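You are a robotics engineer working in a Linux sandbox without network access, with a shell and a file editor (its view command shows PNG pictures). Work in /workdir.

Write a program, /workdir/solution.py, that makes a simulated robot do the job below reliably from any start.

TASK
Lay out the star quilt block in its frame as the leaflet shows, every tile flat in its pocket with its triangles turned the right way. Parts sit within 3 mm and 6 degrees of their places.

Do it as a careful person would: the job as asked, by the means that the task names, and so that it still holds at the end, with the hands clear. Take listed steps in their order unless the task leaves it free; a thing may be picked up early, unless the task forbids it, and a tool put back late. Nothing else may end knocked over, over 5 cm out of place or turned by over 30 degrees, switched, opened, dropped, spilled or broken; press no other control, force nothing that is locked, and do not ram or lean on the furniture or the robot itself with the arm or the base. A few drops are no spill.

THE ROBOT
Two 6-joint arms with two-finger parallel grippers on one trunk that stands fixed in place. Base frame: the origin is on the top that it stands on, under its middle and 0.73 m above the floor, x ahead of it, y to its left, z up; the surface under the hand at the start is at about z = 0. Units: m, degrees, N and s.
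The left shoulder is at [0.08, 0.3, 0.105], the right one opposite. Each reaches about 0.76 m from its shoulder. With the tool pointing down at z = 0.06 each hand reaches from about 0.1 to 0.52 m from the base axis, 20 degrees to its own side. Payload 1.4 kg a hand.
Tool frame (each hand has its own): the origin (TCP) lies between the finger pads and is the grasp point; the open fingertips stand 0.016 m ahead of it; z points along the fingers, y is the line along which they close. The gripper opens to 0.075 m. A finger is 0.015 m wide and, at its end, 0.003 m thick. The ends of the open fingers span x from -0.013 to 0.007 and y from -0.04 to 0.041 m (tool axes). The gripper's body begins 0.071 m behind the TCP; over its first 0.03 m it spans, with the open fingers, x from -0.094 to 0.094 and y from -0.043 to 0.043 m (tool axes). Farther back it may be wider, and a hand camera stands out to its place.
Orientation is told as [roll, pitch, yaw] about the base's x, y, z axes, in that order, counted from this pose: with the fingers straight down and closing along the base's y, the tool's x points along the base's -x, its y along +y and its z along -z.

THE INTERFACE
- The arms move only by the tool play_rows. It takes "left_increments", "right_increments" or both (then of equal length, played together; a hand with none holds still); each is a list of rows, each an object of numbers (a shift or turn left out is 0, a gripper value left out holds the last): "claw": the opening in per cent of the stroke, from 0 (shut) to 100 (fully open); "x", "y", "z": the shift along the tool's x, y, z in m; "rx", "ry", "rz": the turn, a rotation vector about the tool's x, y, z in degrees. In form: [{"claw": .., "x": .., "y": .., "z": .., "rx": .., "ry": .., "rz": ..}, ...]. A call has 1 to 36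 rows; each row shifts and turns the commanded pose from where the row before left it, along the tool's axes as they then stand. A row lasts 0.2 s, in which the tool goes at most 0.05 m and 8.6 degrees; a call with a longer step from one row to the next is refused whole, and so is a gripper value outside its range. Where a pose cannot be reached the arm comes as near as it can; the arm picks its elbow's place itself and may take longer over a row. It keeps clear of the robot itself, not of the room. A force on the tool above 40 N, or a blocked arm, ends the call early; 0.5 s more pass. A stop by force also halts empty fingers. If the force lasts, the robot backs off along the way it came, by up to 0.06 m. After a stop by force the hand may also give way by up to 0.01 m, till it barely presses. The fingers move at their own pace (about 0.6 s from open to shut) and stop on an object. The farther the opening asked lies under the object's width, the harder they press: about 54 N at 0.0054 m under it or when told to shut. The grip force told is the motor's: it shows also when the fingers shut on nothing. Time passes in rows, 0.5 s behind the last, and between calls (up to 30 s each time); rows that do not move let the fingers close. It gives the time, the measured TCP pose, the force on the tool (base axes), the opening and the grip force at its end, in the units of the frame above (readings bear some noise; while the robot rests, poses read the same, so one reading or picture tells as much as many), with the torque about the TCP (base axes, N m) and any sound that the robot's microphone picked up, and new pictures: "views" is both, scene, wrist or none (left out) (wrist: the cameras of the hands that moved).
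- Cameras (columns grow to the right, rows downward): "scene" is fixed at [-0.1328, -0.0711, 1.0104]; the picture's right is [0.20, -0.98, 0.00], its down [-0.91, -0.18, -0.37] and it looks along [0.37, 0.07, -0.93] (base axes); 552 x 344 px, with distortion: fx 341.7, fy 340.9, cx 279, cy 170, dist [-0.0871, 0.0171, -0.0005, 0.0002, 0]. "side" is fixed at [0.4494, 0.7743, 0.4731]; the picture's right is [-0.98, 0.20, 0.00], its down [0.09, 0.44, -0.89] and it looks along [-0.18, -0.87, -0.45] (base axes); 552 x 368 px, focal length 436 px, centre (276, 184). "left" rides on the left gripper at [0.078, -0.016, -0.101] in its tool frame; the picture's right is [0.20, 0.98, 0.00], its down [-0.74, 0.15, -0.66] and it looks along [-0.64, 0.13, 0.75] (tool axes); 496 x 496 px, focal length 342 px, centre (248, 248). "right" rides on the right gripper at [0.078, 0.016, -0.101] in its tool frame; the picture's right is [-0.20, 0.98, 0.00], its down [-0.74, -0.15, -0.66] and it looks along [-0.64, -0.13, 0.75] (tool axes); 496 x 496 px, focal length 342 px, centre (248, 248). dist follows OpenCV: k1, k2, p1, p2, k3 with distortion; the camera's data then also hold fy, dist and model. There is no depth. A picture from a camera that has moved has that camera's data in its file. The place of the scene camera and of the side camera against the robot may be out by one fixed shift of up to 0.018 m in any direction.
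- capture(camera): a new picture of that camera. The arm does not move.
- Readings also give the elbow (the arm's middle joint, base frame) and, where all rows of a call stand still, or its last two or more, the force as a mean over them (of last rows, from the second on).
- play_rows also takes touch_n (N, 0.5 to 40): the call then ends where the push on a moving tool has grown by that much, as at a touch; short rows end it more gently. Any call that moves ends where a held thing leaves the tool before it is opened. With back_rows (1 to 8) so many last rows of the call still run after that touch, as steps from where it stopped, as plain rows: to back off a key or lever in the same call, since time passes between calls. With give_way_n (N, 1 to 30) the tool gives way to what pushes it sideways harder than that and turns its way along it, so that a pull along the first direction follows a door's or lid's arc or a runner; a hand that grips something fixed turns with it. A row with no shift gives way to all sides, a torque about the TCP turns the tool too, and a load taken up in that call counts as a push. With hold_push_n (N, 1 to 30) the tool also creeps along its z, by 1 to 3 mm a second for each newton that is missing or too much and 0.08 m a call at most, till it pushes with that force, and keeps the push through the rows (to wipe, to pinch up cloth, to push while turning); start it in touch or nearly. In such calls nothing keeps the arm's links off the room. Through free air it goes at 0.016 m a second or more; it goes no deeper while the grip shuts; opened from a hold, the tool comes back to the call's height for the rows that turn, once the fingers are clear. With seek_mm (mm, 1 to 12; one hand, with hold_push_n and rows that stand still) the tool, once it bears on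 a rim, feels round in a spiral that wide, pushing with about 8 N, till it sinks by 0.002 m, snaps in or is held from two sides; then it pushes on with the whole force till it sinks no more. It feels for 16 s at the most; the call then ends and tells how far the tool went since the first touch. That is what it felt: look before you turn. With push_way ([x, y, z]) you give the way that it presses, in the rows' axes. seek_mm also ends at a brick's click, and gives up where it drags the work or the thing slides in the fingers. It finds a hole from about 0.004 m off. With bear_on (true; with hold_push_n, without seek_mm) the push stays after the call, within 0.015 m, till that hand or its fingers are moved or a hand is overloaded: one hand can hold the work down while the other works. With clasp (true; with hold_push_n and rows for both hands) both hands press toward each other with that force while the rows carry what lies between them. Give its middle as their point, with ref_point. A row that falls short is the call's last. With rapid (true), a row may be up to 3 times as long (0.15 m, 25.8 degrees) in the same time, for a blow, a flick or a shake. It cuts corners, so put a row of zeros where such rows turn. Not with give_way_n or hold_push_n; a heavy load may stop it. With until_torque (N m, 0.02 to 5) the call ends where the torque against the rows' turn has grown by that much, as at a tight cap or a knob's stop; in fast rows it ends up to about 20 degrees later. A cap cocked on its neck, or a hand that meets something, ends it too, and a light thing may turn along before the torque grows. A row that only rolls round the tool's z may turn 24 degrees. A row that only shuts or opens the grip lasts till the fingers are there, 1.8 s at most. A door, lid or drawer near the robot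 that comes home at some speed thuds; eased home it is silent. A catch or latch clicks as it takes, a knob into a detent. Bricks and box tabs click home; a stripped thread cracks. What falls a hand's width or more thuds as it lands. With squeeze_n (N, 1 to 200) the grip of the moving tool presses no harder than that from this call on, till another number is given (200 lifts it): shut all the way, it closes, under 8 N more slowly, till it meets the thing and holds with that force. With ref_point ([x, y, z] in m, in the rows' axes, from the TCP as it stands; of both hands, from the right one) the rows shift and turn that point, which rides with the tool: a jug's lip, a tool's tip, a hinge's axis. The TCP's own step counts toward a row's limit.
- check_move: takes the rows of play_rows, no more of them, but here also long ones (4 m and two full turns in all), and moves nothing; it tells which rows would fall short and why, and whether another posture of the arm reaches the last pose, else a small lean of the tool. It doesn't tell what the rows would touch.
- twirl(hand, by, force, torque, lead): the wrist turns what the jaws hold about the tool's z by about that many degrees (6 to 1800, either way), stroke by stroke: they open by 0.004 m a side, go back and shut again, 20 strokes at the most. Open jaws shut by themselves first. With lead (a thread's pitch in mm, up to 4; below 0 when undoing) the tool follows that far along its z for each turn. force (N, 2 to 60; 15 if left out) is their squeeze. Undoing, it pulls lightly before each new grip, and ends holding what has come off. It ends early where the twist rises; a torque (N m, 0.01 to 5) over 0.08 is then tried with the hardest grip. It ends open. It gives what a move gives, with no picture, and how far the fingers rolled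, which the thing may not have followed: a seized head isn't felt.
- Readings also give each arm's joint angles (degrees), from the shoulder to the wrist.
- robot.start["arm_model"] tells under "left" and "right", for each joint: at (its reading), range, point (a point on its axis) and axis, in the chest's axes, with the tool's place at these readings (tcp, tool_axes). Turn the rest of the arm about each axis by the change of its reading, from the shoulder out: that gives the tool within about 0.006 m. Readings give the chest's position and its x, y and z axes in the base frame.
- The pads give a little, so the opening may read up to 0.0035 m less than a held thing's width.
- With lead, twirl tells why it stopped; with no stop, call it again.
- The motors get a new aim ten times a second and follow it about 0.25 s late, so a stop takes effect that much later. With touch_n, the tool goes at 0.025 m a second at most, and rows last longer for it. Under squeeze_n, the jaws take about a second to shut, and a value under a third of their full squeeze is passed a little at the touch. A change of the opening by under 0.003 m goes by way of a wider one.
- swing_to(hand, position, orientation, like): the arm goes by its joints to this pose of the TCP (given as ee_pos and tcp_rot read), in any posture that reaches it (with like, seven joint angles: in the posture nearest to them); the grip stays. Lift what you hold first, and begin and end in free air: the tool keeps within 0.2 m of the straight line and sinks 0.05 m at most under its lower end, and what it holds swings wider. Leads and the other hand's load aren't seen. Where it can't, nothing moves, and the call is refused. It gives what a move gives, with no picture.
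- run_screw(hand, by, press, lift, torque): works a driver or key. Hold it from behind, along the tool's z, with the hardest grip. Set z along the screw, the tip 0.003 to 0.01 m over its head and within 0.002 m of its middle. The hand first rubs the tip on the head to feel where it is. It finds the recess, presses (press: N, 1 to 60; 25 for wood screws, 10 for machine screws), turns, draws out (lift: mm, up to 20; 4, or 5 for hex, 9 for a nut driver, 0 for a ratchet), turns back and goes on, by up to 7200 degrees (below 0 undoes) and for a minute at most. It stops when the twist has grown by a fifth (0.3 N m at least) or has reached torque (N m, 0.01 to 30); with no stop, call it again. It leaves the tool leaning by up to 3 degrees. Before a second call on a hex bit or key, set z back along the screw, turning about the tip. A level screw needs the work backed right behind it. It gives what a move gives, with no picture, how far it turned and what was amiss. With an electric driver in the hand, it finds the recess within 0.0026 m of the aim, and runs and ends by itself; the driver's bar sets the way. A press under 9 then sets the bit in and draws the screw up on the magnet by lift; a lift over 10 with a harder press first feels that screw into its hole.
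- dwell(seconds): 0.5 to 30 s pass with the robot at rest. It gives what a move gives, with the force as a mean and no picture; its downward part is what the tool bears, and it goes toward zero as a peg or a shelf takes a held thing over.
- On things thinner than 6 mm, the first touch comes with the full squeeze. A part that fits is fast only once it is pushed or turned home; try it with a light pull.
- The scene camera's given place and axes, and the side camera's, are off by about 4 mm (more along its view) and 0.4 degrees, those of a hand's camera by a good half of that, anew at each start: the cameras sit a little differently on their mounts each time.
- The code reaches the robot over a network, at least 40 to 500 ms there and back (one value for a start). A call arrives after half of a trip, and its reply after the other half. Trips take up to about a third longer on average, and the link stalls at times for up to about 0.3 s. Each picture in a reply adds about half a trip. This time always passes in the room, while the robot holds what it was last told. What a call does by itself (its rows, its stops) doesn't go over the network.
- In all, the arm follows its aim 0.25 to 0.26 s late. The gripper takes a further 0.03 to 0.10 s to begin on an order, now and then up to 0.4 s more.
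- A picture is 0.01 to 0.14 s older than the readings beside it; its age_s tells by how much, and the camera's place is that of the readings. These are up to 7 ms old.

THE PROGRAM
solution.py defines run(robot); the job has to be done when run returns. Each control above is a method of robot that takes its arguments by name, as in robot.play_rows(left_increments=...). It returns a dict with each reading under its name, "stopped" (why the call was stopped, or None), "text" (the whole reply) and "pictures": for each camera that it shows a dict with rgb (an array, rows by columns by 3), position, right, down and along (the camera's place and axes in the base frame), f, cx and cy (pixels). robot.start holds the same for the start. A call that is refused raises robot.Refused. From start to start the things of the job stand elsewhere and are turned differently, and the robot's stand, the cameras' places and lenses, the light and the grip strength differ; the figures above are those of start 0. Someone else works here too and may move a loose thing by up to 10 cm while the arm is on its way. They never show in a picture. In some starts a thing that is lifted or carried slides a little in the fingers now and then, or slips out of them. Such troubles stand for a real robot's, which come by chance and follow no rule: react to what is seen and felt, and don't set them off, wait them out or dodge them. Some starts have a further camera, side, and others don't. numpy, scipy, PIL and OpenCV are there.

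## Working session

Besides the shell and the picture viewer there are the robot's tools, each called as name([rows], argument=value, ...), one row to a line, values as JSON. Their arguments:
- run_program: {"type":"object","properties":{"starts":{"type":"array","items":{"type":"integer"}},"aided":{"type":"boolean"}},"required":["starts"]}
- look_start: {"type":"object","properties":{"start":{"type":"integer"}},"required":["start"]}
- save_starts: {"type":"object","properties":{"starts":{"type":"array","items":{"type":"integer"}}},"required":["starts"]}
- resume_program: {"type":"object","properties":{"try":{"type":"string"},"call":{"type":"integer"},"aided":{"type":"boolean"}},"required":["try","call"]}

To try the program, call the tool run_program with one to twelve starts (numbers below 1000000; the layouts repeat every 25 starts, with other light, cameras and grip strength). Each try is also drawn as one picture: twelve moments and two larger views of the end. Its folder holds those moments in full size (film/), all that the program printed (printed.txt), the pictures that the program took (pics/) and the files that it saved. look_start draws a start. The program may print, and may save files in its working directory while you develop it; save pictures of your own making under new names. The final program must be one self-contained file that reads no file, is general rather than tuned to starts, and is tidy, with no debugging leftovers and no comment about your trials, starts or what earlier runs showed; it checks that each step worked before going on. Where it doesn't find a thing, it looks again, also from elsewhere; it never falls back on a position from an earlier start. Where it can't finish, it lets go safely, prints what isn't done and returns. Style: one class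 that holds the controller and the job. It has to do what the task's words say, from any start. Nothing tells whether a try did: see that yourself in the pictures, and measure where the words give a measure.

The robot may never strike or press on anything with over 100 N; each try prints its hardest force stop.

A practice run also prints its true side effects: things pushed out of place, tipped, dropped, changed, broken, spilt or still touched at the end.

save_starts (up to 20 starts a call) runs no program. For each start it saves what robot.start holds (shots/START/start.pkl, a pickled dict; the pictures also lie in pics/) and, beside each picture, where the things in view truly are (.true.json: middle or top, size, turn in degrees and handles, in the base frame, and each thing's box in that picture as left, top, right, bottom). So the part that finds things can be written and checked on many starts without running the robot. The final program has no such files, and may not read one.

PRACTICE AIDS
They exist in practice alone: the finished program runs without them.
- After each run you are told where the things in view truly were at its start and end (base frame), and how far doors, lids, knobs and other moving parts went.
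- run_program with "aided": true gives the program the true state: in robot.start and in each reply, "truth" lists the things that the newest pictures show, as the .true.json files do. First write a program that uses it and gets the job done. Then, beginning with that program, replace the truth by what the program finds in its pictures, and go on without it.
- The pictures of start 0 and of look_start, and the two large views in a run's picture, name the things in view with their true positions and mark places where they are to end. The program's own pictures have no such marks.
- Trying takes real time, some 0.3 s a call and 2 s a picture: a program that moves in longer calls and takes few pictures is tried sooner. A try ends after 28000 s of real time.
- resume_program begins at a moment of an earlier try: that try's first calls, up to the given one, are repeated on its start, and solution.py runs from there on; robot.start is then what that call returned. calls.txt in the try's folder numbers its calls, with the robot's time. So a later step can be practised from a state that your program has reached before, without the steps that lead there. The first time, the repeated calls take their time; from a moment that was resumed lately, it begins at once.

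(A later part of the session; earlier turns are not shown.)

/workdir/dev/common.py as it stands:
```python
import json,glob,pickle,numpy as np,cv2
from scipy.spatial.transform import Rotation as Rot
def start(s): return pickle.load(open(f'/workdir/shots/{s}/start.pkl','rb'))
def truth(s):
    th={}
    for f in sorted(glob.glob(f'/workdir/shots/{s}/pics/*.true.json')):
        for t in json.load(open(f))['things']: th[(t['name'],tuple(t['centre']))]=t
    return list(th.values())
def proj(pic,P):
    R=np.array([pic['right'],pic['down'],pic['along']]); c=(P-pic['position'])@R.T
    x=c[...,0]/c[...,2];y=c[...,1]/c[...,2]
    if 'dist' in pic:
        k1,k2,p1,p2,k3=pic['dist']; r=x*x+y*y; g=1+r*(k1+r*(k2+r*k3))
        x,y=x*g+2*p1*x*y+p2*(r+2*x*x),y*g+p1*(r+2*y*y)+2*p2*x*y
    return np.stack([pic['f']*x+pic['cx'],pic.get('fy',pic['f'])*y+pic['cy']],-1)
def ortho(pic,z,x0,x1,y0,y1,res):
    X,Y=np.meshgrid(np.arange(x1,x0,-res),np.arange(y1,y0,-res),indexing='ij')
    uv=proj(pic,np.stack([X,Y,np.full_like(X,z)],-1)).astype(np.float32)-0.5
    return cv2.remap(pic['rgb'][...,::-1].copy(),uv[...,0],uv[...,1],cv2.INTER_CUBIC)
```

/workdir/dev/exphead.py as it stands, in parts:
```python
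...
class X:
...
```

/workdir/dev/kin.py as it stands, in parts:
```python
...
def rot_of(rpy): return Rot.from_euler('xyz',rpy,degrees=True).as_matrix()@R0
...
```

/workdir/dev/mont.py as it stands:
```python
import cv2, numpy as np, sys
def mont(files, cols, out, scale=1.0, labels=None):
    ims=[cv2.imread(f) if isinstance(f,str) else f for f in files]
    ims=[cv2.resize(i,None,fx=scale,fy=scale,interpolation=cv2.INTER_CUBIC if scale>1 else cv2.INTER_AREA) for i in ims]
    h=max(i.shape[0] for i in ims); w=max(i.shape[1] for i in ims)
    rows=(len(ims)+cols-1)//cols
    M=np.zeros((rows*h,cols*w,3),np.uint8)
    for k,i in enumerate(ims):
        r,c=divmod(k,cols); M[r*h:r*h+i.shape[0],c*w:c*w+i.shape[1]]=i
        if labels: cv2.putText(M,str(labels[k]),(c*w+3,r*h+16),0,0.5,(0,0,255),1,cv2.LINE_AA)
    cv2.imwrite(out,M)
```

View /workdir/view/a.png

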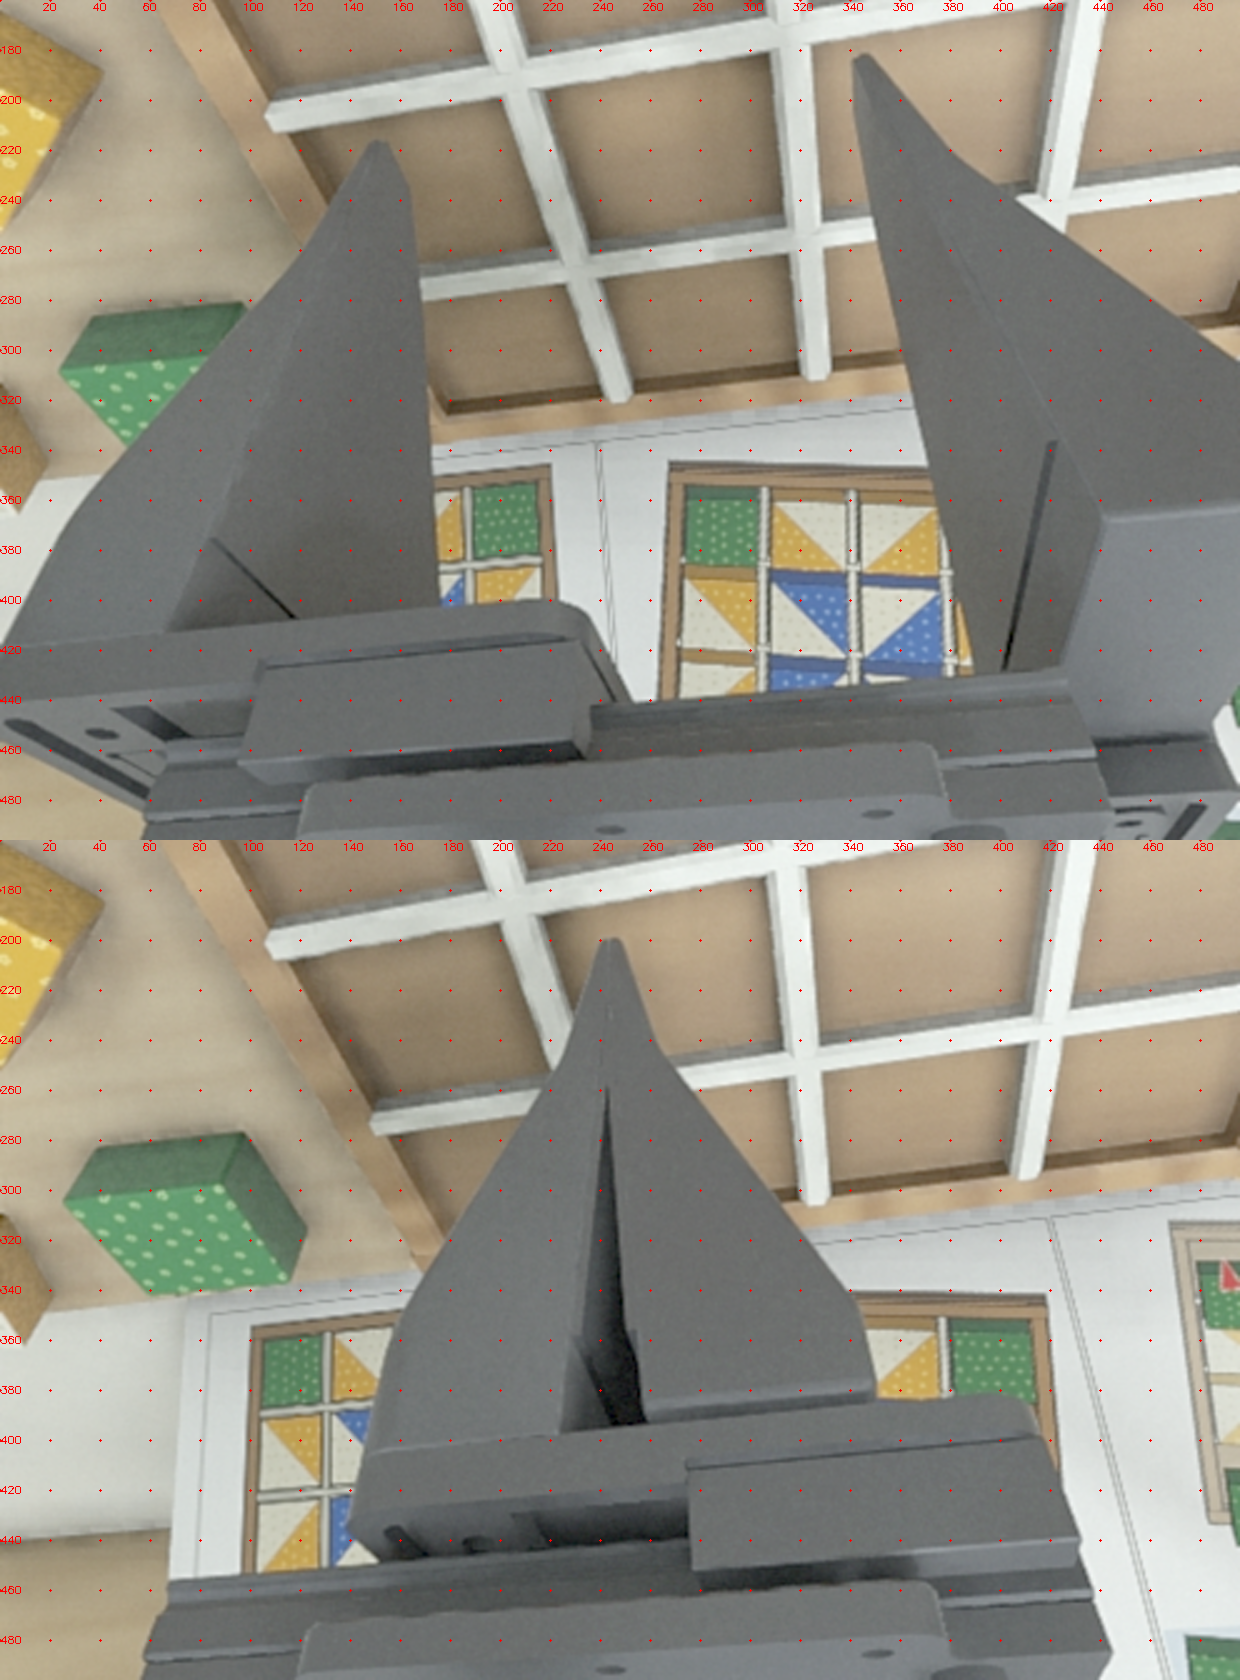

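```bash
cd /workdir; python3 - <<'E'
import sys; sys.path.insert(0,'/workdir/dev')
from common import *
from kin import rot_of
from scipy.optimize import least_squares
def incam(d,h):
    p=d['pictures'][h]; R=rot_of(d[h+'_tcp_rot']); t=np.array(d[h+'_ee_pos'])
    return dict(position=R.T@(p['position']-t),right=R.T@p['right'],down=R.T@p['down'],along=R.T@p['along'],f=p['f'],cx=p['cx'],cy=p['cy'])
for h in ('left','right'):
    A=np.array([np.r_[tuple(incam(start(s),h)[k] for k in ('position','right','down','along'))] for s in range(25)])
    print(h,A.mean(0).round(4),A.std(0).round(4)[:4])
c=incam(start(13),'right')
for nm,sg,o,k in [('tip',1,(345,182),(246,199)),('tip',-1,(151,216),(242,199)),('knee',1,(381,221),(265,245)),('knee',-1,(120,261),(226,246)),('sh',-1,(35,358),(162,347)),('base',1,(441,366),(259,388)),('slot',-1,(85,375),(229,358)),('rail',-1,(224,400),(411,384))]:
    r=least_squares(lambda P:np.r_[proj(c,P+[0,sg*.0375,0])-o,proj(c,P)-k],np.zeros(3),x_scale=.01); print(nm,sg,(r.x*1000).round(1),r.fun.round(1))
for nm,uv,y in [('far',(163,237),-.0375),('far2',(176,404),-.040),('far',(341,190),.0375),('far2',(390,428),.040),('far3',(370,340),.039)]:
    r=least_squares(lambda P:proj(c,np.array([P[0],y,P[1]]))-uv,np.zeros(2),x_scale=.01); print(nm,(r.x*1000).round(1))
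for h in ('left','right'):
  T=[]
  for s in range(25):
    im=start(s)['pictures'][h]['rgb'].astype(np.float32); g=cv2.GaussianBlur(im.max(2),(0,0),1)
    ref=np.median([start(k)['pictures'][h]['rgb'].max(2) for k in (s,)],0)
    row=[]
    for u0,u1 in ((110,200),(300,400)):
        m=((g<1.25*np.median(g[330:360,(u0+u1)//2-(40 if u0<200 else -50)]))&(im.max(2)-im.min(2)<22)).astype(np.uint8); m[:,:u0]=0;m[:,u1:]=0; m=cv2.morphologyEx(m,cv2.MORPH_OPEN,np.ones((3,3)))
        n,l,st,_=cv2.connectedComponentsWithStats(m[:330]); 
        if n<2: row+=[np.nan]*2; continue
        k=1+st[1:,4].argmax(); v=st[k,1]; row+=[np.nonzero(l[v+1]==k)[0].mean(),v]
    T.append(row)
  T=np.array(T); print(h,np.nanmedian(T,0),np.nanpercentile(T,[15,85],axis=0).round(0), T[13])
E
```

```text
left [ 7.820e-02 -1.620e-02 -1.000e-01  2.028e-01  9.792e-01 -3.000e-04
 -7.386e-01  1.528e-01 -6.566e-01 -6.429e-01  1.334e-01  7.542e-01] [0.0008 0.0009 0.0002 0.0007]
right [ 0.0782  0.0163 -0.1003 -0.2031  0.9792 -0.     -0.7386 -0.1532 -0.6565
 -0.6429 -0.1333  0.7543] [0.0002 0.0002 0.0001 0.0009]
tip 1 [ 7.3  0.6 11.6] [-0.  -0.2  0.   0.3]
tip -1 [ 7.3 -1.  12. ] [-0.1 -0.4  0.1  0.4]
knee 1 [  5.6   6.6 -13.6] [ 0.4  2.7 -0.4 -2.8]
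knee -1 [  7.8  -6.  -14.5] [ 0.2  1.  -0.2 -0.9]
sh -1 [  5.3 -22.5 -48.5] [ 0.3  2.3 -0.3 -2.2]
base 1 [  7.7   3.8 -63.9] [ 0.2  1.6 -0.2 -1.8]
slot -1 [  7.2  -3.3 -56. ] [-0.  -0.3  0.   0.2]
rail -1 [  9.4  34.2 -67.2] [ 0.1  1.1 -0.1 -1.1]
far [-3.8 11.5]
far2 [-50.1 -37.9]
far [ 0.8 16.6]
far2 [-61.2 -49.2]
far3 [-42.2 -24.2]
left [150.5 187.  343.  214. ] [[144. 182. 340. 212.]
 [154. 208. 348. 217.]] [151.5 182.  338.5 214. ]
right [152. 221. 346. 182.] [[146. 215. 341. 175.]
 [157. 272. 351. 186.]] [146.  238.  345.5 184. ]
```

```bash
cd /workdir; cat > dev/fing.py <<'E'
import sys; sys.path.insert(0,'/workdir/dev')
from common import *
from kin import rot_of
from mont import mont
from scipy.optimize import least_squares
CAM={'left':([.0782,-.0163,-.1002],[[.2030,.9792,0],[-.7386,.1531,-.6565],[-.6429,.1333,.7543]]),'right':([.0782,.0163,-.1002],[[-.2030,.9792,0],[-.7386,-.1531,-.6565],[-.6429,-.1333,.7543]])}
def cam(h,d):
    R=np.array(CAM[h][1])@Rot.from_rotvec(d[3:]).as_matrix().T
    return dict(position=CAM[h][0]+d[:3],right=R[0],down=R[1],along=R[2],f=341.9,cx=248,cy=248)
S=np.array([[5.3,22.5,-46],[7,6.3,-11],[7.3,1.6,14],[7.3,0,14],[-3.8,0,14],[-45,2,-30]])*1e-3
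N=[8,10,2,4,12]
def pts(S,w):
    P=[];T=[];G=[]
    for sg in (1,-1):
        Q=(S+[0,w/2,0])*[1,sg,1]
        for i,n in enumerate(N):
            t=(np.arange(n)+1)/(n+1); P.append(Q[i]+t[:,None]*(Q[i+1]-Q[i])); T.append(np.tile(Q[i+1]-Q[i],(n,1))); G+=[sg]*n
    return np.vstack(P),np.vstack(T),np.array(G)
def meas(im,h,d,S,w,Lr):
    c=cam(h,d);P,T,G=pts(S,w);uv=proj(c,P);t=proj(c,P+1e-3*T)-uv;t/=np.linalg.norm(t,axis=1)[:,None]
    n=np.stack([-t[:,1],t[:,0]],1)*G[:,None]
    s=np.arange(-Lr,Lr+.1,.5);X=(uv[:,None]+s[None,:,None]*n[:,None]-0.5).astype(np.float32)
    pr=cv2.remap(im,X[...,0],X[...,1],1); gr=np.gradient(pr,axis=1)*2; gr=gr*(pr<np.log(150))
    k=np.clip(gr.argmax(1),1,len(s)-2); i=np.arange(len(k)); a,b,e=gr[i,k-1],gr[i,k],gr[i,k+1]
    return uv+(s[k]+0.25*np.clip((a-e)/(a-2*b+e-1e-6),-2,2))[:,None]*n,n,b>0.08
def res(h,d,S,w,m): return ((proj(cam(h,d),pts(S,w)[0])-m[0])*m[1]).sum(1)*m[2]
prep=lambda rgb: np.log(cv2.GaussianBlur(rgb.max(2).astype(np.float32),(0,0),0.8)+8)
obs=[]
for s in range(25):
    for h in ('left','right'): obs.append((len(obs),h,0.075,prep(start(s)['pictures'][h]['rgb'])))
L=pickle.load(open('runs/004_start13/log.pkl','rb'))
for i in (56,57,7): obs.append((27,'right',L[i][2]['right_width'],prep(L[i][2]['pictures']['right']['rgb'])))
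D=np.zeros((50,6)); sig=np.r_[[.0025]*3,[.004]*3]
for Lr in (12,6,3,2.5,2.5):
    M=[meas(im,h,D[j],S,w,Lr) for j,h,w,im in obs]
    M[51][2][np.tile(np.arange(sum(N))>=sum(N[:3]),2)]=False
    for it in range(4):
        for j in range(50):
            o=[(h,w,m) for (jj,h,w,_),m in zip(obs,M) if jj==j]
            D[j]=least_squares(lambda d:np.r_[np.concatenate([res(h,d,S,w,m) for h,w,m in o]),d/sig*0.7],D[j],loss='cauchy',f_scale=Lr/4,x_scale=.001,max_nfev=6).x
        mu=D[:,:3].mean(0); D[:,:3]-=mu; S=S-mu
        S0=S.copy()
        r=least_squares(lambda x:np.r_[np.concatenate([res(h,D[j],x.reshape(6,3),w,m) for (j,h,w,_),m in zip(obs,M)]),(x-S0.ravel())/.002,x[[10,13]]/1e-5],S.ravel(),loss='cauchy',f_scale=Lr/4,x_scale=.001,max_nfev=4); S=r.x.reshape(6,3)
    print(Lr,np.median(np.abs(r.fun[r.fun!=0])),np.mean([m[2].mean() for m in M]).round(2))
print((S*1000).round(1)); print((D[:,:3].std(0)*1000).round(1),np.degrees(D[:,3:].std(0)).round(2),(np.abs(D[:,:3]).max(0)*1000).round(1),(D[27,:3]*1000).round(1))
E
python3 dev/fing.py
```

```text
12 1.066179135436901 0.96
6 1.015882304320932 0.97
3 1.0414378147524532 0.76
2.5 0.8379137292114396 0.75
2.5 0.8606997940508232 0.74
[[  3.3  -4.2  23.3]
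 [  3.1  11.1 -12.9]
 [  3.8   3.6  19. ]
 [  4.6   1.1  17.8]
 [ -6.1   0.1  15.4]
 [  9.8  -1.3  29.5]]
[2.  1.9 2.2] [0.45 0.29 0.54] [4.4 5.3 6.6] [0.5 1.  1.6]
```

```bash
cd /workdir; python3 - <<'E'
s=open('dev/fing.py').read()
s=s[:s.index('for Lr in (12')]+'''
S00=S.copy()
def jac(f,x,e=1e-5):
    r=f(x); return r,np.stack([(f(x+e*np.eye(len(x))[i])-r)/e for i in range(len(x))],1)
for Lr in (12,8,5,3,2.5,2.5,2.5):
    M=[meas(im,h,D[j],S,w,Lr) for j,h,w,im in obs]
    M[51][2][np.tile(np.arange(sum(N))>=sum(N[:3]),2)]=False
    for it in range(4):
        H=np.zeros((318,318));g=np.zeros(318);RR=[]
        for (j,h,w,_),m in zip(obs,M):
            r,J=jac(lambda x:res(h,x[18:],x[:18].reshape(6,3),w,m),np.r_[S.ravel(),D[j]])
            W=1/(1+(r/(Lr/5))**2)**2/(Lr/4)**2; ix=np.r_[0:18,18+6*j:24+6*j]
            H[np.ix_(ix,ix)]+=J.T@(J*W[:,None]); g[ix]+=J.T@(W*r); RR+=list(r[m[2]])
        ps=np.full(18,.003); ps[[10,13]]=1e-5
        P=1/np.r_[ps,np.tile(sig,50)]**2; x=np.r_[(S-S00).ravel(),D.ravel()]
        dx=-np.linalg.solve(H+np.diag(P),g+P*x); S=S+dx[:18].reshape(6,3); D=D+dx[18:].reshape(50,6)
    print(Lr,np.median(np.abs(RR)),np.mean([m[2].mean() for m in M]).round(2))
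print((S*1000).round(1)); print((D[:,:3].std(0)*1000).round(1),np.degrees(D[:,3:].std(0)).round(2),(np.abs(D[:,:3]).max(0)*1000).round(1),(D[27,:3]*1000).round(1))
ims=[]
for k in (27,0,50):
    j,h,w,im=obs[k]; a=cv2.resize(cv2.cvtColor(np.clip(np.exp(im)*1.5,0,255).astype(np.uint8),8),None,fx=2,fy=2)
    for u in proj(cam(h,D[j]),pts(S,w)[0]): cv2.circle(a,tuple((u*2).round().astype(int)),1,(0,0,255),-1)
    ims.append(a[330:750])
mont(ims,1,'view/a.png',0.9)
'''
open('dev/fing.py','w').write(s)
E
python3 dev/fing.py
```

```text
12 0.2714739335030851 0.96
8 0.2031998256379302 0.97
5 0.17383988040758158 0.96
3 0.1543286736473468 0.96
2.5 0.14491235450861722 0.95
2.5 0.14790908470395397 0.95
2.5 0.14672068571244662 0.95
[[  6.6  21.7 -46.3]
 [  6.5   7.2 -11.7]
 [  6.4   2.4  15.7]
 [  5.4   0.   15.5]
 [ -7.1  -0.   14.9]
 [-45.2   1.8 -29.9]]
[1.9 1.4 2.1] [0.09 0.1  0.09] [4.1 4.2 5.7] [0.4 0.  1.6]
```

View /workdir/view/a.png

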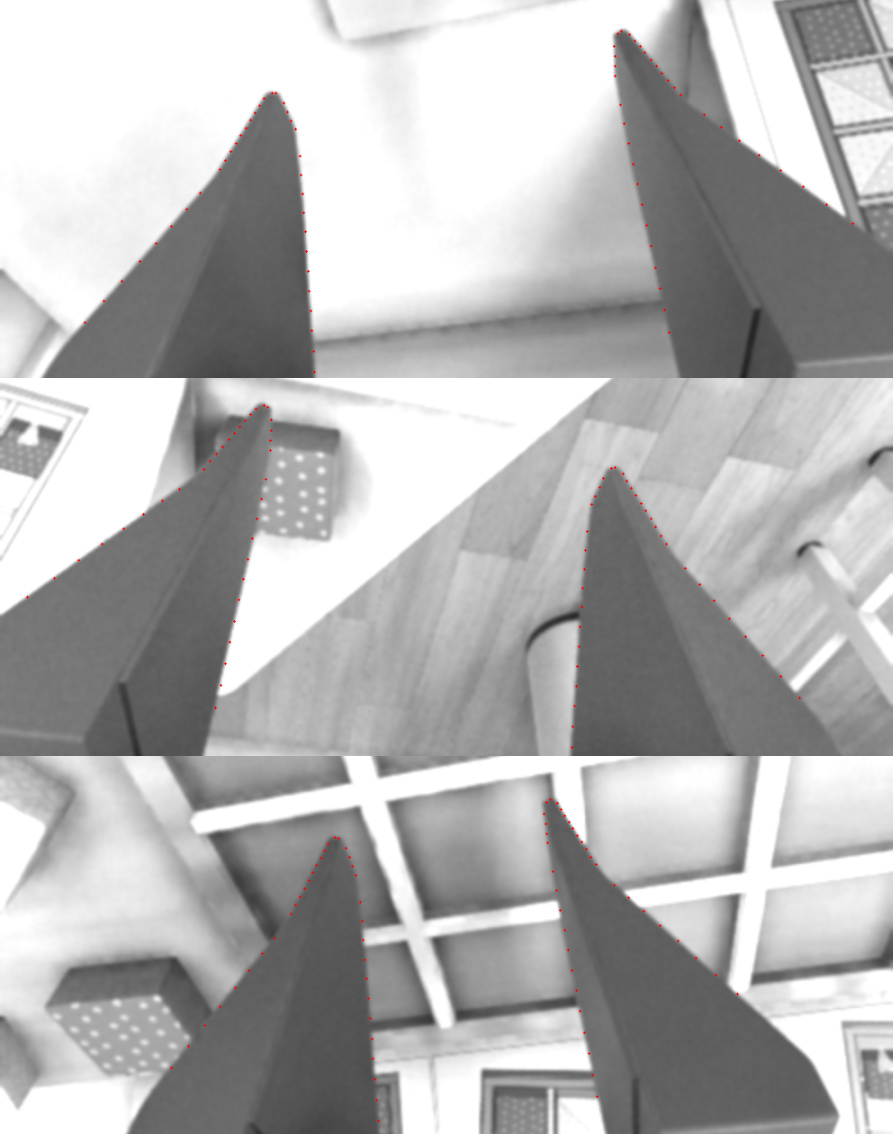

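```bash
cd /workdir
mkdir -p src; cat > src/1head.py <<'E'
"""Lay out the star quilt block: blue pinwheel, gold points, green corners.

The scene camera gives the rough layout. Each hand camera is then fitted to the
known shapes (fingers, frame, tiles), which tells where the hand truly is, so
every grasp and every insertion is steered by sight and checked afterwards.
Poses are 4 x 4 matrices in the base frame, in metres and radians.
"""
from types import SimpleNamespace as Record

import cv2
import numpy as np
from scipy.spatial.transform import Rotation

HANDS = ("left", "right")
SIDE = {"left": 1, "right": -1}
DEG = np.pi / 180
DOWN = np.diag([-1.0, 1.0, -1.0])

# A tile's coloured corner is at (+x, +y) in its own axes.
HALF = np.array([0.022, 0.022, 0.010])
CORNERS = HALF * [[1, 1, 1], [-1, 1, 1], [-1, -1, 1], [1, -1, 1],
                  [1, 1, -1], [-1, 1, -1], [-1, -1, -1], [1, -1, -1]]
FACE_NORMALS = np.array([[0, 0, 1], [0, 0, 1], [0, 1, 0], [-1, 0, 0],
                         [0, -1, 0], [1, 0, 0], [0, 0, -1]], float)
OUTSIDE, PRINT, CREAM, FLANK = range(4)
# Each edge: its two corners, the face on its left and the face on its right.
EDGES = np.array([[0, 1, 0, 2], [1, 2, 1, 3], [2, 3, 1, 4], [3, 0, 0, 5], [1, 3, 0, 1],
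                  [4, 5, 2, 6], [5, 6, 3, 6], [6, 7, 4, 6], [7, 4, 5, 6],
                  [0, 4, 2, 5], [1, 5, 3, 2], [2, 6, 4, 3], [3, 7, 5, 4]])
SPOTS = np.array([[13, 13, 10], [15, -7, 10], [-7, 15, 10], [5, 5, 10],
                  [-13, -13, 10], [-15, 7, 10], [7, -15, 10], [-5, -5, 10]]) * 1e-3

# The frame, in its own axes: the origin lies on the table under its middle.
PITCH = 0.052
BOARD_TOP = 0.011
POCKET_FLOOR = 0.014
BAR = ((0.00358, 0.0197), (0.00257, 0.021))

# Hand cameras and the outline of one shut finger, in tool axes.
CAMERA_AT = np.array([0.0782, -0.0163, -0.1002])
CAMERA_AXES = np.array([[0.2030, 0.9792, 0.0], [-0.7386, 0.1531, -0.6565], [-0.6429, 0.1333, 0.7543]])
FINGER = np.array([[6.6, 21.7, -46.3], [6.5, 7.2, -11.7], [6.4, 2.4, 15.7],
                   [5.4, 0.0, 15.5], [-7.1, 0.0, 14.9], [-45.2, 1.8, -29.9]]) * 1e-3
FINGER_ROOT = np.array([[-70, 2, -60], [7, 0, -66], [7, 26, -66]]) * 1e-3
STROKE = 0.075


def pose(turn=np.eye(3), at=(0, 0, 0)):
    out = np.eye(4)
    out[:3, :3], out[:3, 3] = turn, at
    return out


def spin(vector):
    return Rotation.from_rotvec(vector).as_matrix()


def turn_of(matrix):
    return Rotation.from_matrix(matrix[..., :3, :3]).as_rotvec()


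def flat(x, y, z, yaw):
    return pose(spin([0, 0, yaw]), (x, y, z))


def inverse(T):
    return pose(T[:3, :3].T, -T[:3, :3].T @ T[:3, 3])


def carry(T, points):
    return points @ T[:3, :3].T + T[:3, 3]


def nudged(T, step, pivot=None):
    """T shifted by step[:3] and turned by step[3:] about the pivot (base axes)."""
    pivot = T[:3, 3] if pivot is None else pivot
    turn = spin(step[3:])
    return pose(turn @ T[:3, :3], turn @ (T[:3, 3] - pivot) + pivot + step[:3])


def gap(T, goal):
    """The step that nudges T onto the goal."""
    return np.r_[goal[:3, 3] - T[:3, 3], turn_of(goal[:3, :3] @ T[:3, :3].T)]


def yaw_of(T):
    return np.arctan2(T[1, 0] - T[0, 1], T[0, 0] + T[1, 1])


def tilt_of(T):
    return np.arccos(np.clip(T[2, 2], -1, 1))


def wrap(angle, period=2 * np.pi):
    return (angle + period / 2) % period - period / 2


def ramp(value, low, high):
    return np.clip((value - low) / (high - low), 0, 1)


def spread(shift, turn):
    """A covariance from deviations in millimetres and degrees."""
    return np.diag(np.r_[np.ones(3) * shift * 1e-3, np.ones(3) * turn * DEG] ** 2)


def sample(image, uv):
    """Bilinear values of an image at pixel places of any shape; 0 outside."""
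    points = np.clip(uv, -99, 9999).reshape(-1, 2).astype(np.float32) - 0.5
    count = len(points)
    points = np.pad(points, ((0, -count % 512 + 512 * (count == 0)), (0, 0))).reshape(-1, 512, 2)
    values = cv2.remap(image, points, None, cv2.INTER_LINEAR)
    return values.reshape((-1,) + image.shape[2:])[:count].reshape(uv.shape[:-1] + image.shape[2:])


E
cat > src/3see.py <<'E'
    # ------------------------------------------------------------------ pictures

    def view_of(self, picture, eye):
        """A picture with its camera model and the colour maps that the fits use."""
        rgb = cv2.GaussianBlur(picture["rgb"].astype(np.float32), (0, 0), 0.7)
        log = np.log(rgb + 8)
        red, blue = log[..., 0] - log[..., 1], log[..., 2] - log[..., 1]
        colours = {"gold": ramp(-blue - 0.5 * red, 0.50, 0.72),
                   "green": ramp(np.minimum(-red, -blue), 0.11, 0.22),
                   "blue": ramp((blue - red) / 2, 0.11, 0.24)}
        free = np.zeros(rgb.shape[:2], np.float32)
        free[2:-2, 2:-2] = 1
        return Record(rgb=rgb, light=log.mean(2), pale=log[..., 2], colours=colours, free=free, eye=eye,
                      focus=np.array([picture["f"], picture.get("fy", picture["f"])]),
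                      centre=np.array([picture["cx"], picture["cy"]]),
                      dist=np.array(picture.get("dist", np.zeros(5)), float))

    def project(self, view, points):
        local = (points - view.eye[:3, 3]) @ view.eye[:3, :3]
        xy = local[..., :2] / np.maximum(local[..., 2:], 1e-3)
        if view.dist.any():
            k1, k2, p1, p2, k3 = view.dist
            x, y = xy[..., 0], xy[..., 1]
            r = np.minimum(x * x + y * y, 1.5)
            xy = xy * (1 + r * (k1 + r * (k2 + r * k3)))[..., None] + np.stack(
                [2 * p1 * x * y + p2 * (r + 2 * x * x), p1 * (r + 2 * y * y) + 2 * p2 * x * y], -1)
        return xy * view.focus + view.centre

    def ground(self, view, uv, height):
        """Where the ray through a pixel meets the level plane at this height."""
        matrix = np.array([[view.focus[0], 0, view.centre[0]], [0, view.focus[1], view.centre[1]], [0, 0, 1]])
        xy = cv2.undistortPoints(np.array([[uv]], float), matrix, view.dist)[0, 0]
        ray = view.eye[:3, :3] @ np.r_[xy, 1]
        return view.eye[:3, 3] + ray * (height - view.eye[2, 3]) / min(ray[2], -0.05)

    def from_above(self, view, image, centre, size, step, height):
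        """The image as seen from straight above; rows run along x, columns along y."""
        x, y = (c + np.arange(-round(s / step), round(s / step) + 1) * step for c, s in zip(centre, size))
        points = np.stack(np.broadcast_arrays(x[:, None], y[None, :], height), -1)
        return sample(image, self.project(view, points)), x, y

    def mask_gripper(self, view, tool, opening):
        hidden = np.zeros(view.free.shape, np.uint8)
        for side in (1, -1):
            outline = (np.vstack([FINGER, FINGER_ROOT]) + [0, opening / 2, 0]) * [1, side, 1]
            cv2.fillPoly(hidden, [self.project(view, carry(tool, outline)).round().astype(np.int32)], 1)
        hidden[380:] = 1
        view.free = view.free * (1 - cv2.dilate(hidden, np.ones((7, 7), np.uint8)))

    def shaded(self, view, points, boxes):
        """Which points lie behind one of these tiles, as the camera sees them."""
        hit = np.zeros(len(points), bool)
        for box in boxes:
            back = inverse(box)
            eye = carry(back, view.eye[:3, 3])
            way = carry(back, points) - eye
            way[np.abs(way) < 1e-9] = 1e-9
            low, high = (-HALF - 0.001 - eye) / way, (HALF + 0.001 - eye) / way
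            enter, leave = np.minimum(low, high).max(1), np.maximum(low, high).min(1)
            hit |= (enter < leave) & (enter < 0.97) & (leave > 0)
        return hit

    # ------------------------------------------------------------------ edge fitting

    def marks(self, points, along, outward, tint, weight=1.0, group=-1):
        """Rows of edge marks: place, direction, side, the colour step towards that side,
        weight, and a group whose colour step is taken from the picture (-1: as given)."""
        parts = [np.broadcast_to(part, (len(points), 3)) for part in (points, along, outward, tint)]
        return np.column_stack(parts + [np.broadcast_to(part, len(points)) for part in (weight, group)])

    def seek_edges(self, view, T, marks, reach):
        """For each mark: the pixel of the nearest matching edge, its normal and its weight."""
        points = carry(T, marks[:, :3])
        uv = self.project(view, points)
        along = self.project(view, points + 1e-4 * marks[:, 3:6] @ T[:3, :3].T) - uv
        outward = self.project(view, points + 1e-4 * marks[:, 6:9] @ T[:3, :3].T) - uv
        along /= np.linalg.norm(along, axis=1, keepdims=True) + 1e-12
        normal = along[:, ::-1] * [-1, 1]
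        normal *= np.where((normal * outward).sum(1) < 0, -1, 1)[:, None]
        steps = np.arange(-reach - 1, reach + 1.1, 0.5)
        line = uv[:, None] + steps[:, None] * normal[:, None]
        profile = sum(sample(view.rgb, line + shift * along[:, None]) for shift in (-1.5, 0, 1.5)) / 3
        clear = sample(view.free, line) > 0.99
        tint = marks[:, 9:12].copy()
        rise = profile[:, steps >= 1.5][:, :4].mean(1) - profile[:, steps <= -1.5][:, -4:].mean(1)
        for group in np.unique(marks[marks[:, 13] >= 0, 13]):
            members = marks[:, 13] == group
            if (members & clear.all(1)).any():
                tint[members] = np.median(rise[members & clear.all(1)], axis=0)
        tint /= np.linalg.norm(tint, axis=1, keepdims=True) + 1e-9
        value = (profile * tint[:, None]).sum(2)
        slope = (value[:, 2:] - value[:, :-2]) * (clear[:, 2:] & clear[:, :-2])
        steps = steps[1:-1]
        rows = np.arange(len(marks))
        peak = 1 + (slope * (1 - 0.35 * (steps / (reach + 1)) ** 2))[:, 1:-1].argmax(1)
        before, top, after = (slope[rows, peak + k] for k in (-1, 0, 1))
        offset = steps[peak] + 0.25 * np.clip((after - before) / (2 * top - before - after + 1e-6), -2, 2)
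        contrast = top / (profile[rows, peak + 1].mean(1) + 20)
        seen = clear[:, np.abs(np.r_[-99, steps, 99]) <= 1.5].all(1)
        weight = marks[:, 12] * ramp(contrast, 0.02, 0.08) * seen * (top >= np.maximum(before, after))
        return uv + offset[:, None] * normal, normal, weight, marks[:, 12] * seen

    def align(self, view, prior, cov, marks_at, reaches, pivot=None, first=None):
        """Fit a pose to the picture's edges. The prior has this covariance about the pivot."""
        pivot = prior[:3, 3] if pivot is None else pivot
        step = np.zeros(6) if first is None else gap(pose(at=pivot), first @ inverse(prior) @ pose(at=pivot))
        trust = total = np.linalg.inv(cov)
        support = seen = 0.0
        for reach in reaches:
            T = nudged(prior, step, pivot)
            marks = marks_at(T)
            if len(marks) < 6:
                break
            target, normal, weight, visible = self.seek_edges(view, T, marks, reach)
            for scale in np.array([0.8, 0.5, 0.35, 0.35]) * reach:
                points = carry(nudged(prior, step, pivot), marks[:, :3])
                uv = self.project(view, points)
                miss = ((uv - target) * normal).sum(1)
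                pull = np.stack([((self.project(view, points + 1e-5 * axis) - uv) * normal).sum(1) * 1e5
                                 for axis in np.eye(3)], 1)
                slope = np.hstack([pull, np.cross(points - pivot - step[:3], pull)])
                share = weight / (1 + (miss / scale) ** 2) ** 2 / max(0.4 * reach, 1.0) ** 2
                total = slope.T @ (slope * share[:, None]) + trust
                step = step - np.linalg.solve(total, slope.T @ (share * miss) + trust @ step)
            support, seen = (weight * (np.abs(miss) < 1.3)).sum(), visible.sum()
        return Record(pose=nudged(prior, step, pivot), step=step, cov=np.linalg.inv(total),
                      support=support, share=support / max(seen, 1e-6), strain=step @ trust @ step)

    def finger_marks(self, opening):
        marks = []
        for side in (1, -1):
            outline = (FINGER + [0, opening / 2, 0]) * [1, side, 1]
            outward = np.array([[0, 1, 0], [0, 1, 0], [0, 0, 1], [0, -1, 0.3], [0, -1, 0]]) * [1, side, 1]
            for a, b, count, out in zip(outline, outline[1:], (8, 10, 2, 4, 12), outward):
                points = np.linspace(a, b, count + 2)[1:-1]
                marks.append(self.marks(points, (b - a) / np.linalg.norm(b - a), out, (1, 1, 1)))
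        return np.vstack(marks)

    # ------------------------------------------------------------------ tiles

    def face_labels(self, colour, eye, least):
        """What each face shows to cameras at these places (tile axes); thin faces count as unseen."""
        way = eye[..., None, :] - FACE_NORMALS * HALF
        facing = (way * FACE_NORMALS).sum(-1) / np.linalg.norm(way, axis=-1)
        labels = np.array([PRINT, PRINT if colour == "green" else CREAM] + [FLANK] * 5)
        return np.where(facing * 2 * HALF[2] > least, labels, OUTSIDE)

    def tile_scores(self, view, colour, turns, places, blur):
        """How well tiles at these poses match the picture, judged `blur` metres either side of each edge."""
        maps = np.dstack([view.colours[colour], view.light, view.pale, view.free])
        uv = self.project(view, np.einsum("mij,kj->mki", turns, np.vstack([CORNERS, SPOTS])) + places[:, None])
        eye = np.einsum("mji,mj->mi", turns, view.eye[:3, 3] - places)
        labels = self.face_labels(colour, eye, 0.7 * blur)
        left, right = labels[:, EDGES[:, 2], None], labels[:, EDGES[:, 3], None]
        start, way = uv[:, EDGES[:, 0]], uv[:, EDGES[:, 1]] - uv[:, EDGES[:, 0]]
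        length = np.linalg.norm(way, axis=-1, keepdims=True) + 1e-6
        width = np.maximum(blur * view.focus[0] / np.linalg.norm(eye, axis=1), 1.0)
        across = (way[..., ::-1] * [1, -1] / length * width[:, None, None])[:, :, None]
        line = start[:, :, None] + np.linspace(0.14, 0.86, 5)[:, None] * way[:, :, None]
        a, b = sample(maps, line + across), sample(maps, line - across)
        dyed_a, dyed_b = left % 2, right % 2
        shade = np.where(left == PRINT, 1, -1) * (a[..., 1] - b[..., 1])
        plain = 1 - np.where(left == CREAM, a[..., 0], b[..., 0])
        score = np.where(dyed_a != dyed_b, (a[..., 0] - b[..., 0]) * (dyed_a - dyed_b),
                         np.where(dyed_a == 1, np.minimum(a[..., 0], b[..., 0]) * ramp(shade, -0.1, 0.25),
                                  plain * ramp(np.abs(a[..., 2] - b[..., 2]), -0.05, 0.25)))
        weight = length * (left != right) * np.where(dyed_a != dyed_b, 1, 0.6)
        seen = a[..., 3] * b[..., 3]
        total = 5 * weight.sum((1, 2)) + 1e-6
        edges = (weight * (seen * score + (1 - seen) * 0.45)).sum((1, 2)) / total
        spots = sample(maps, uv[:, 8:])
        inside = spots[..., 0].copy()
        if colour != "green":
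            inside[:, 4:] = 1 - np.maximum(inside[:, 4:], ramp(
                spots[:, :4, 1].mean(1, keepdims=True) - spots[:, 4:, 1], -0.1, 0.2))
        inside = (spots[..., 3] * inside + (1 - spots[..., 3]) * 0.7).mean(1)
        return 0.7 * edges + 0.3 * (2 * inside - 1), (weight * seen).sum((1, 2)) / total

    def search_tile(self, view, colour, prior, cov, count=500, rounds=7):
        """An annealed random search for a tile's pose around a prior."""
        root, trust = np.linalg.cholesky(cov), np.linalg.inv(cov)
        pixel = np.linalg.norm(prior[:3, 3] - view.eye[:3, 3]) / view.focus[0]
        wide = min(np.sqrt(max(cov[0, 0], cov[1, 1])) * 0.5, 0.005)
        steps = self.random.standard_normal((3 * count, 6)) @ root.T
        steps[0] = 0
        for blur in np.geomspace(max(wide, 1.5 * pixel), max(0.0009, pixel), rounds):
            turns = spin(steps[:, 3:] * [1, 1, 0]) @ spin(steps[:, 3:] * [0, 0, 1]) @ prior[:3, :3]
            scores, seen = self.tile_scores(view, colour, turns, prior[:3, 3] + steps[:, :3], blur)
            best = np.argsort(0.004 * ((steps @ trust) * steps).sum(1) - scores)[:count // 16]
            top = best[0]
            found = Record(pose=pose(turns[top], prior[:3, 3] + steps[top, :3]), score=scores[top], seen=seen[top])
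            limit = np.minimum(np.sqrt(np.diag(cov)) * 0.5, 0.45 * blur * np.array([1, 1, 1, 50, 50, 40]))
            noise = self.random.standard_normal((count, 6)) * limit
            sight = prior[:3, 3] - view.eye[:3, 3]
            noise[:, :3] += noise[:, 2:3] * np.r_[sight[:2] / min(sight[2], -0.05), 0]
            noise[:len(best)] = 0
            steps = steps[np.resize(best, count)] + noise
        return found

    def tile_marks(self, view, colour, T, others=(), count=9):
        labels = self.face_labels(colour, carry(inverse(T), view.eye[:3, 3]), 0.0015)
        marks = [np.zeros((0, 14))]
        for index, (a, b, left, right) in enumerate(EDGES):
            if labels[left] != labels[right]:
                upright = index >= 9
                points = np.linspace(CORNERS[a], CORNERS[b], (count // 2 if upright else count) + 2)[1:-1]
                along = (CORNERS[b] - CORNERS[a]) / np.linalg.norm(CORNERS[b] - CORNERS[a])
                outward = np.cross(along, FACE_NORMALS[left if labels[left] else right])
                marks.append(self.marks(points, along, outward, (1, 1, 1), 1.0 if index < 5 else 0.4, index))
        marks = np.vstack(marks)
        return marks[~self.shaded(view, carry(T, marks[:, :3]), others)]

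    def fit_tile(self, view, colour, prior, cov, others=()):
        """A tile's pose in a hand camera's picture, with a score from 0 to 1."""
        found = self.search_tile(view, colour, prior, cov)
        centre = nudged(prior, np.r_[0, 0, 0, 0, 0, yaw_of(found.pose @ inverse(prior))])
        fit = self.align(view, centre, cov, lambda T: self.tile_marks(view, colour, T, others),
                         (4, 3, 2, 2), first=found.pose)
        pixel = np.linalg.norm(fit.pose[:3, 3] - view.eye[:3, 3]) / view.focus[0]
        scores, seen = self.tile_scores(view, colour, fit.pose[None, :3, :3], fit.pose[None, :3, 3],
                                        max(0.0012, 2 * pixel))
        fit.score, fit.seen, fit.colour = scores[0], seen[0], colour
        return fit

    def blobs(self, view, colour, least=2.2e-4):
        """Places of patches of this colour that are large enough to be part of a tile."""
        mask = ((view.colours[colour] > 0.5) & (view.free > 0.5)).astype(np.uint8)
        if view.eye[2, 3] < 0.6:
            mask = cv2.morphologyEx(mask, cv2.MORPH_OPEN, np.ones((5, 5), np.uint8))
        count, _, stats, centres = cv2.connectedComponentsWithStats(mask, connectivity=4)
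        found = []
        for index in range(1, count):
            place = self.ground(view, centres[index] + 0.5, BOARD_TOP + 0.015)
            area = stats[index, 4] * (np.linalg.norm(place - view.eye[:3, 3]) / view.focus[0]) ** 2
            if area > least:
                found.append(place)
        return found

    # ------------------------------------------------------------------ frame

    def frame_marks(self, view, T):
        """The edges of the white bars that the camera can see."""
        eye = carry(inverse(T), view.eye[:3, 3])
        run = np.add.outer(np.arange(4) - 1.5, np.linspace(-0.36, 0.36, 6)).ravel() * PITCH
        marks = []
        for axis in (0, 1):
            across, along = np.eye(3)[axis], np.eye(3)[1 - axis]
            for side in (1, -1):
                for middle in (-PITCH, 0, PITCH):
                    half, height = max(BAR, key=lambda c: (side * (middle - eye[axis]) + c[0]) / (eye[2] - c[1]))
                    points = np.outer(run, along) + (middle + side * half) * across + [0, 0, height]
                    marks.append(self.marks(points, along, side * across, (-0.3, -0.5, -1)))
        return np.vstack(marks)

E
cat > dev/off.py <<'E'
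import sys; sys.path.insert(0,'/workdir/dev')
from common import *
from mont import mont
exec(open('/workdir/src/1head.py').read()+'class Q:\n'+open('/workdir/src/3see.py').read())
q=Q(); q.random=np.random.default_rng(0)
def read(o,h): return pose(Rot.from_euler('xyz',o[h+'_tcp_rot'],degrees=True).as_matrix()@DOWN,o[h+'_ee_pos'])
def mount0(h):
    m=np.diag([1,SIDE[h],1]); ax=CAMERA_AXES@m; ax[0]*=SIDE[h]
    u,_,v=np.linalg.svd(ax.T); return pose(u@v,m@CAMERA_AT)
def calib(o,h):
    v=q.view_of(o['pictures'][h],mount0(h)); mk=q.finger_marks(o[h+'_width'])
    f=q.align(v,np.eye(4),spread(2.5,0.2),lambda T:mk,(12,8,5,3,2,2),pivot=mount0(h)[:3,3])
    return inverse(f.pose)@mount0(h),f
def draw(im,v,T,col=(0,0,255),k=1):
    uv=q.project(v,carry(T,CORNERS))*k
    for a,b in EDGES[[0,1,2,3,4,9],:2]: cv2.line(im,tuple((uv[a]*16-8).round().astype(int)),tuple((uv[b]*16-8).round().astype(int)),col,1,cv2.LINE_AA,4)
def tpose(t): return flat(*t['centre'],np.radians(t['yaw']+180))
E
cat > dev/t1.py <<'E'
from off import *
import time
ims=[];n=0
for s in range(25):
  o=start(s)
  for h in HANDS:
    M,f=calib(o,h); tool=read(o,h); v=q.view_of(o['pictures'][h],tool@M); q.mask_gripper(v,tool,0.075)
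    im=o['pictures'][h]['rgb'][...,::-1].copy(); any_=0
    if f.share<0.8: print('calib',s,h,f.share)
    for c in ('blue','gold','green'):
        for p in q.blobs(v,c):
            T=[t for t in truth(s) if t['name'].startswith(c) and np.hypot(*(p[:2]-t['centre'][:2]))<0.045]
            if not T: continue
            t0=time.time()
            r=q.fit_tile(v,c,flat(p[0],p[1],0.018,0),spread(np.array([12,12,8]),np.array([7,7,150])))
            d=gap(tpose(T[0]),r.pose); dy=wrap(yaw_of(r.pose)-yaw_of(tpose(T[0])),np.pi/2 if c=='green' else 2*np.pi)
            draw(im,v,r.pose); any_=1
            if r.seen>0.45: print(s,h[0],c[:2],'sc %.2f sh %.2f seen %.2f'%(r.score,r.share,r.seen),(d[:3]*1000).round(0),'yaw %.0f tilt %.1f/%d'%(dy/DEG,tilt_of(r.pose)/DEG,T[0]['tilt'])) if (r.score<0.7 or abs(dy)>0.1 or s<4) else 0
    if any_: ims.append(im[:260])
print(time.time()-t0)
mont(ims[:30],5,'/workdir/view/a.png',0.7)
E
cd dev; python3 t1.py
```

```text
calib 0 left 0.7954712028800643
0 l bl sc 0.47 sh 0.30 seen 0.46 [ 2. 21. -6.] yaw -136 tilt 0.5/0
0 l go sc 0.67 sh 0.89 seen 0.75 [ 1.  1. -4.] yaw -1 tilt 0.5/0
0 l gr sc 0.51 sh 0.77 seen 0.66 [-7. -0.  9.] yaw -0 tilt 3.5/0
0 r go sc 0.70 sh 0.90 seen 1.00 [ 2.  3. -2.] yaw 0 tilt 1.4/0
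calib 1 right 0.5915959196175025
1 r gr sc 0.64 sh 0.69 seen 1.00 [-1. -1. -4.] yaw 1 tilt 3.6/0
2 r go sc 0.61 sh 0.94 seen 1.00 [ 1.  1. -8.] yaw 1 tilt 1.4/0
2 r gr sc 0.82 sh 0.83 seen 1.00 [ 1.  3. -3.] yaw -0 tilt 0.7/0
3 l bl sc 0.63 sh 0.94 seen 1.00 [-1.  1. -3.] yaw 0 tilt 0.6/0
3 l go sc 0.36 sh 0.19 seen 0.50 [ -1. -16.  -6.] yaw 134 tilt 1.8/0
3 l gr sc 0.44 sh 0.60 seen 0.83 [-9. -5. 12.] yaw 1 tilt 2.9/0
3 r go sc 0.64 sh 0.99 seen 0.50 [-2. -1. -5.] yaw -0 tilt 0.7/0
calib 4 right 0.683758917833313
4 r gr sc 0.63 sh 0.69 seen 1.00 [-9. -3.  0.] yaw -2 tilt 7.7/0
5 r gr sc 0.65 sh 0.91 seen 1.00 [ 3. -1. -4.] yaw 0 tilt 1.9/0
6 r bl sc 0.49 sh 0.23 seen 0.54 [21. -3. -2.] yaw 138 tilt 0.7/0
6 r go sc 0.64 sh 0.72 seen 0.67 [-9. 12. 11.] yaw 2 tilt 6.0/0
6 r gr sc 0.55 sh 0.76 seen 1.00 [-8. -0.  8.] yaw 4 tilt 6.6/0
calib 7 right 0.7715215612929311
7 r gr sc 0.54 sh 0.58 seen 1.00 [0. 6. 3.] yaw 1 tilt 13.0/0
9 l gr sc 0.56 sh 0.66 seen 0.60 [2. 2. 1.] yaw -5 tilt 14.7/18
9 r bl sc 0.50 sh 0.31 seen 0.46 [21.  9. -6.] yaw 136 tilt 0.4/0
9 r go sc 0.55 sh 0.85 seen 0.81 [ 3.  1. -5.] yaw 1 tilt 13.2/16
11 r bl sc 0.51 sh 0.26 seen 0.46 [28.  8. -6.] yaw 138 tilt 0.0/0
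11 r go sc 0.56 sh 0.96 seen 0.98 [10.  0. -6.] yaw 3 tilt 4.0/0
12 r go sc 0.67 sh 0.85 seen 1.00 [-9. -1. -1.] yaw -4 tilt 1.3/0
13 l bl sc 0.61 sh 0.93 seen 0.64 [ 1.  5. -5.] yaw -1 tilt 1.8/0
13 l gr sc 0.57 sh 0.84 seen 1.00 [ 3.  5. -7.] yaw 1 tilt 3.0/0
13 r go sc 0.60 sh 0.93 seen 1.00 [-0.  0. -3.] yaw -0 tilt 0.7/0
13 r gr sc 0.63 sh 0.81 seen 0.47 [-0.  2. -2.] yaw -0 tilt 0.2/0
calib 14 right 0.7935324298015978
14 r go sc 0.43 sh 0.21 seen 0.52 [34. -4.  4.] yaw 141 tilt 0.6/0
14 r gr sc 0.62 sh 0.98 seen 1.00 [ 6. -5. -3.] yaw 5 tilt 1.3/0
15 r bl sc 0.67 sh 0.91 seen 0.52 [10. -4.  8.] yaw 1 tilt 7.2/0
15 r gr sc 0.59 sh 0.62 seen 1.00 [-0. -9.  1.] yaw 2 tilt 5.4/0
16 r go sc 0.49 sh 0.89 seen 0.97 [ 8. -1. -2.] yaw -3 tilt 4.1/0
16 r gr sc 0.58 sh 0.81 seen 0.53 [13.  3. -2.] yaw -3 tilt 3.4/0
17 r bl sc 0.64 sh 0.92 seen 0.51 [-0. -3. -0.] yaw -1 tilt 2.4/0
calib 18 right 0.7607791885538389
18 r gr sc 0.63 sh 0.95 seen 1.00 [ 2. -3. -2.] yaw -1 tilt 2.5/0
19 l gr sc 0.67 sh 0.66 seen 1.00 [ 6.  3. -8.] yaw 1 tilt 5.7/0
19 r bl sc 0.63 sh 1.00 seen 0.47 [ 2.  1. -4.] yaw -2 tilt 1.7/0
20 l gr sc 0.67 sh 0.58 seen 1.00 [-6. -0. -8.] yaw 1 tilt 1.1/0
calib 21 right 0.762090338079498
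21 r go sc 0.48 sh 0.32 seen 0.74 [17. 16. -5.] yaw 134 tilt 2.9/0
21 r gr sc 0.62 sh 0.96 seen 1.00 [ 5. -2. -4.] yaw 1 tilt 2.2/0
22 l gr sc 0.53 sh 0.89 seen 0.65 [-3. -2. -7.] yaw -3 tilt 3.2/0
22 r go sc 0.59 sh 0.88 seen 1.00 [-3. -1. -5.] yaw -1 tilt 1.8/0
23 l gr sc 0.62 sh 0.91 seen 1.00 [-1.  4. -4.] yaw -3 tilt 2.5/0
23 r go sc 0.64 sh 0.93 seen 0.71 [ 1. -1. -3.] yaw 2 tilt 0.4/0
23 r gr sc 0.66 sh 0.80 seen 0.65 [ 2.  3. -7.] yaw 2 tilt 0.7/0
calib 24 right 0.7514977134860616
24 r go sc 0.67 sh 0.96 seen 0.54 [ 5. -8. -5.] yaw 3 tilt 1.3/0
24 r gr sc 0.68 sh 0.96 seen 1.00 [ 6. -4. -3.] yaw 4 tilt 1.3/0
0.06501531600952148
```

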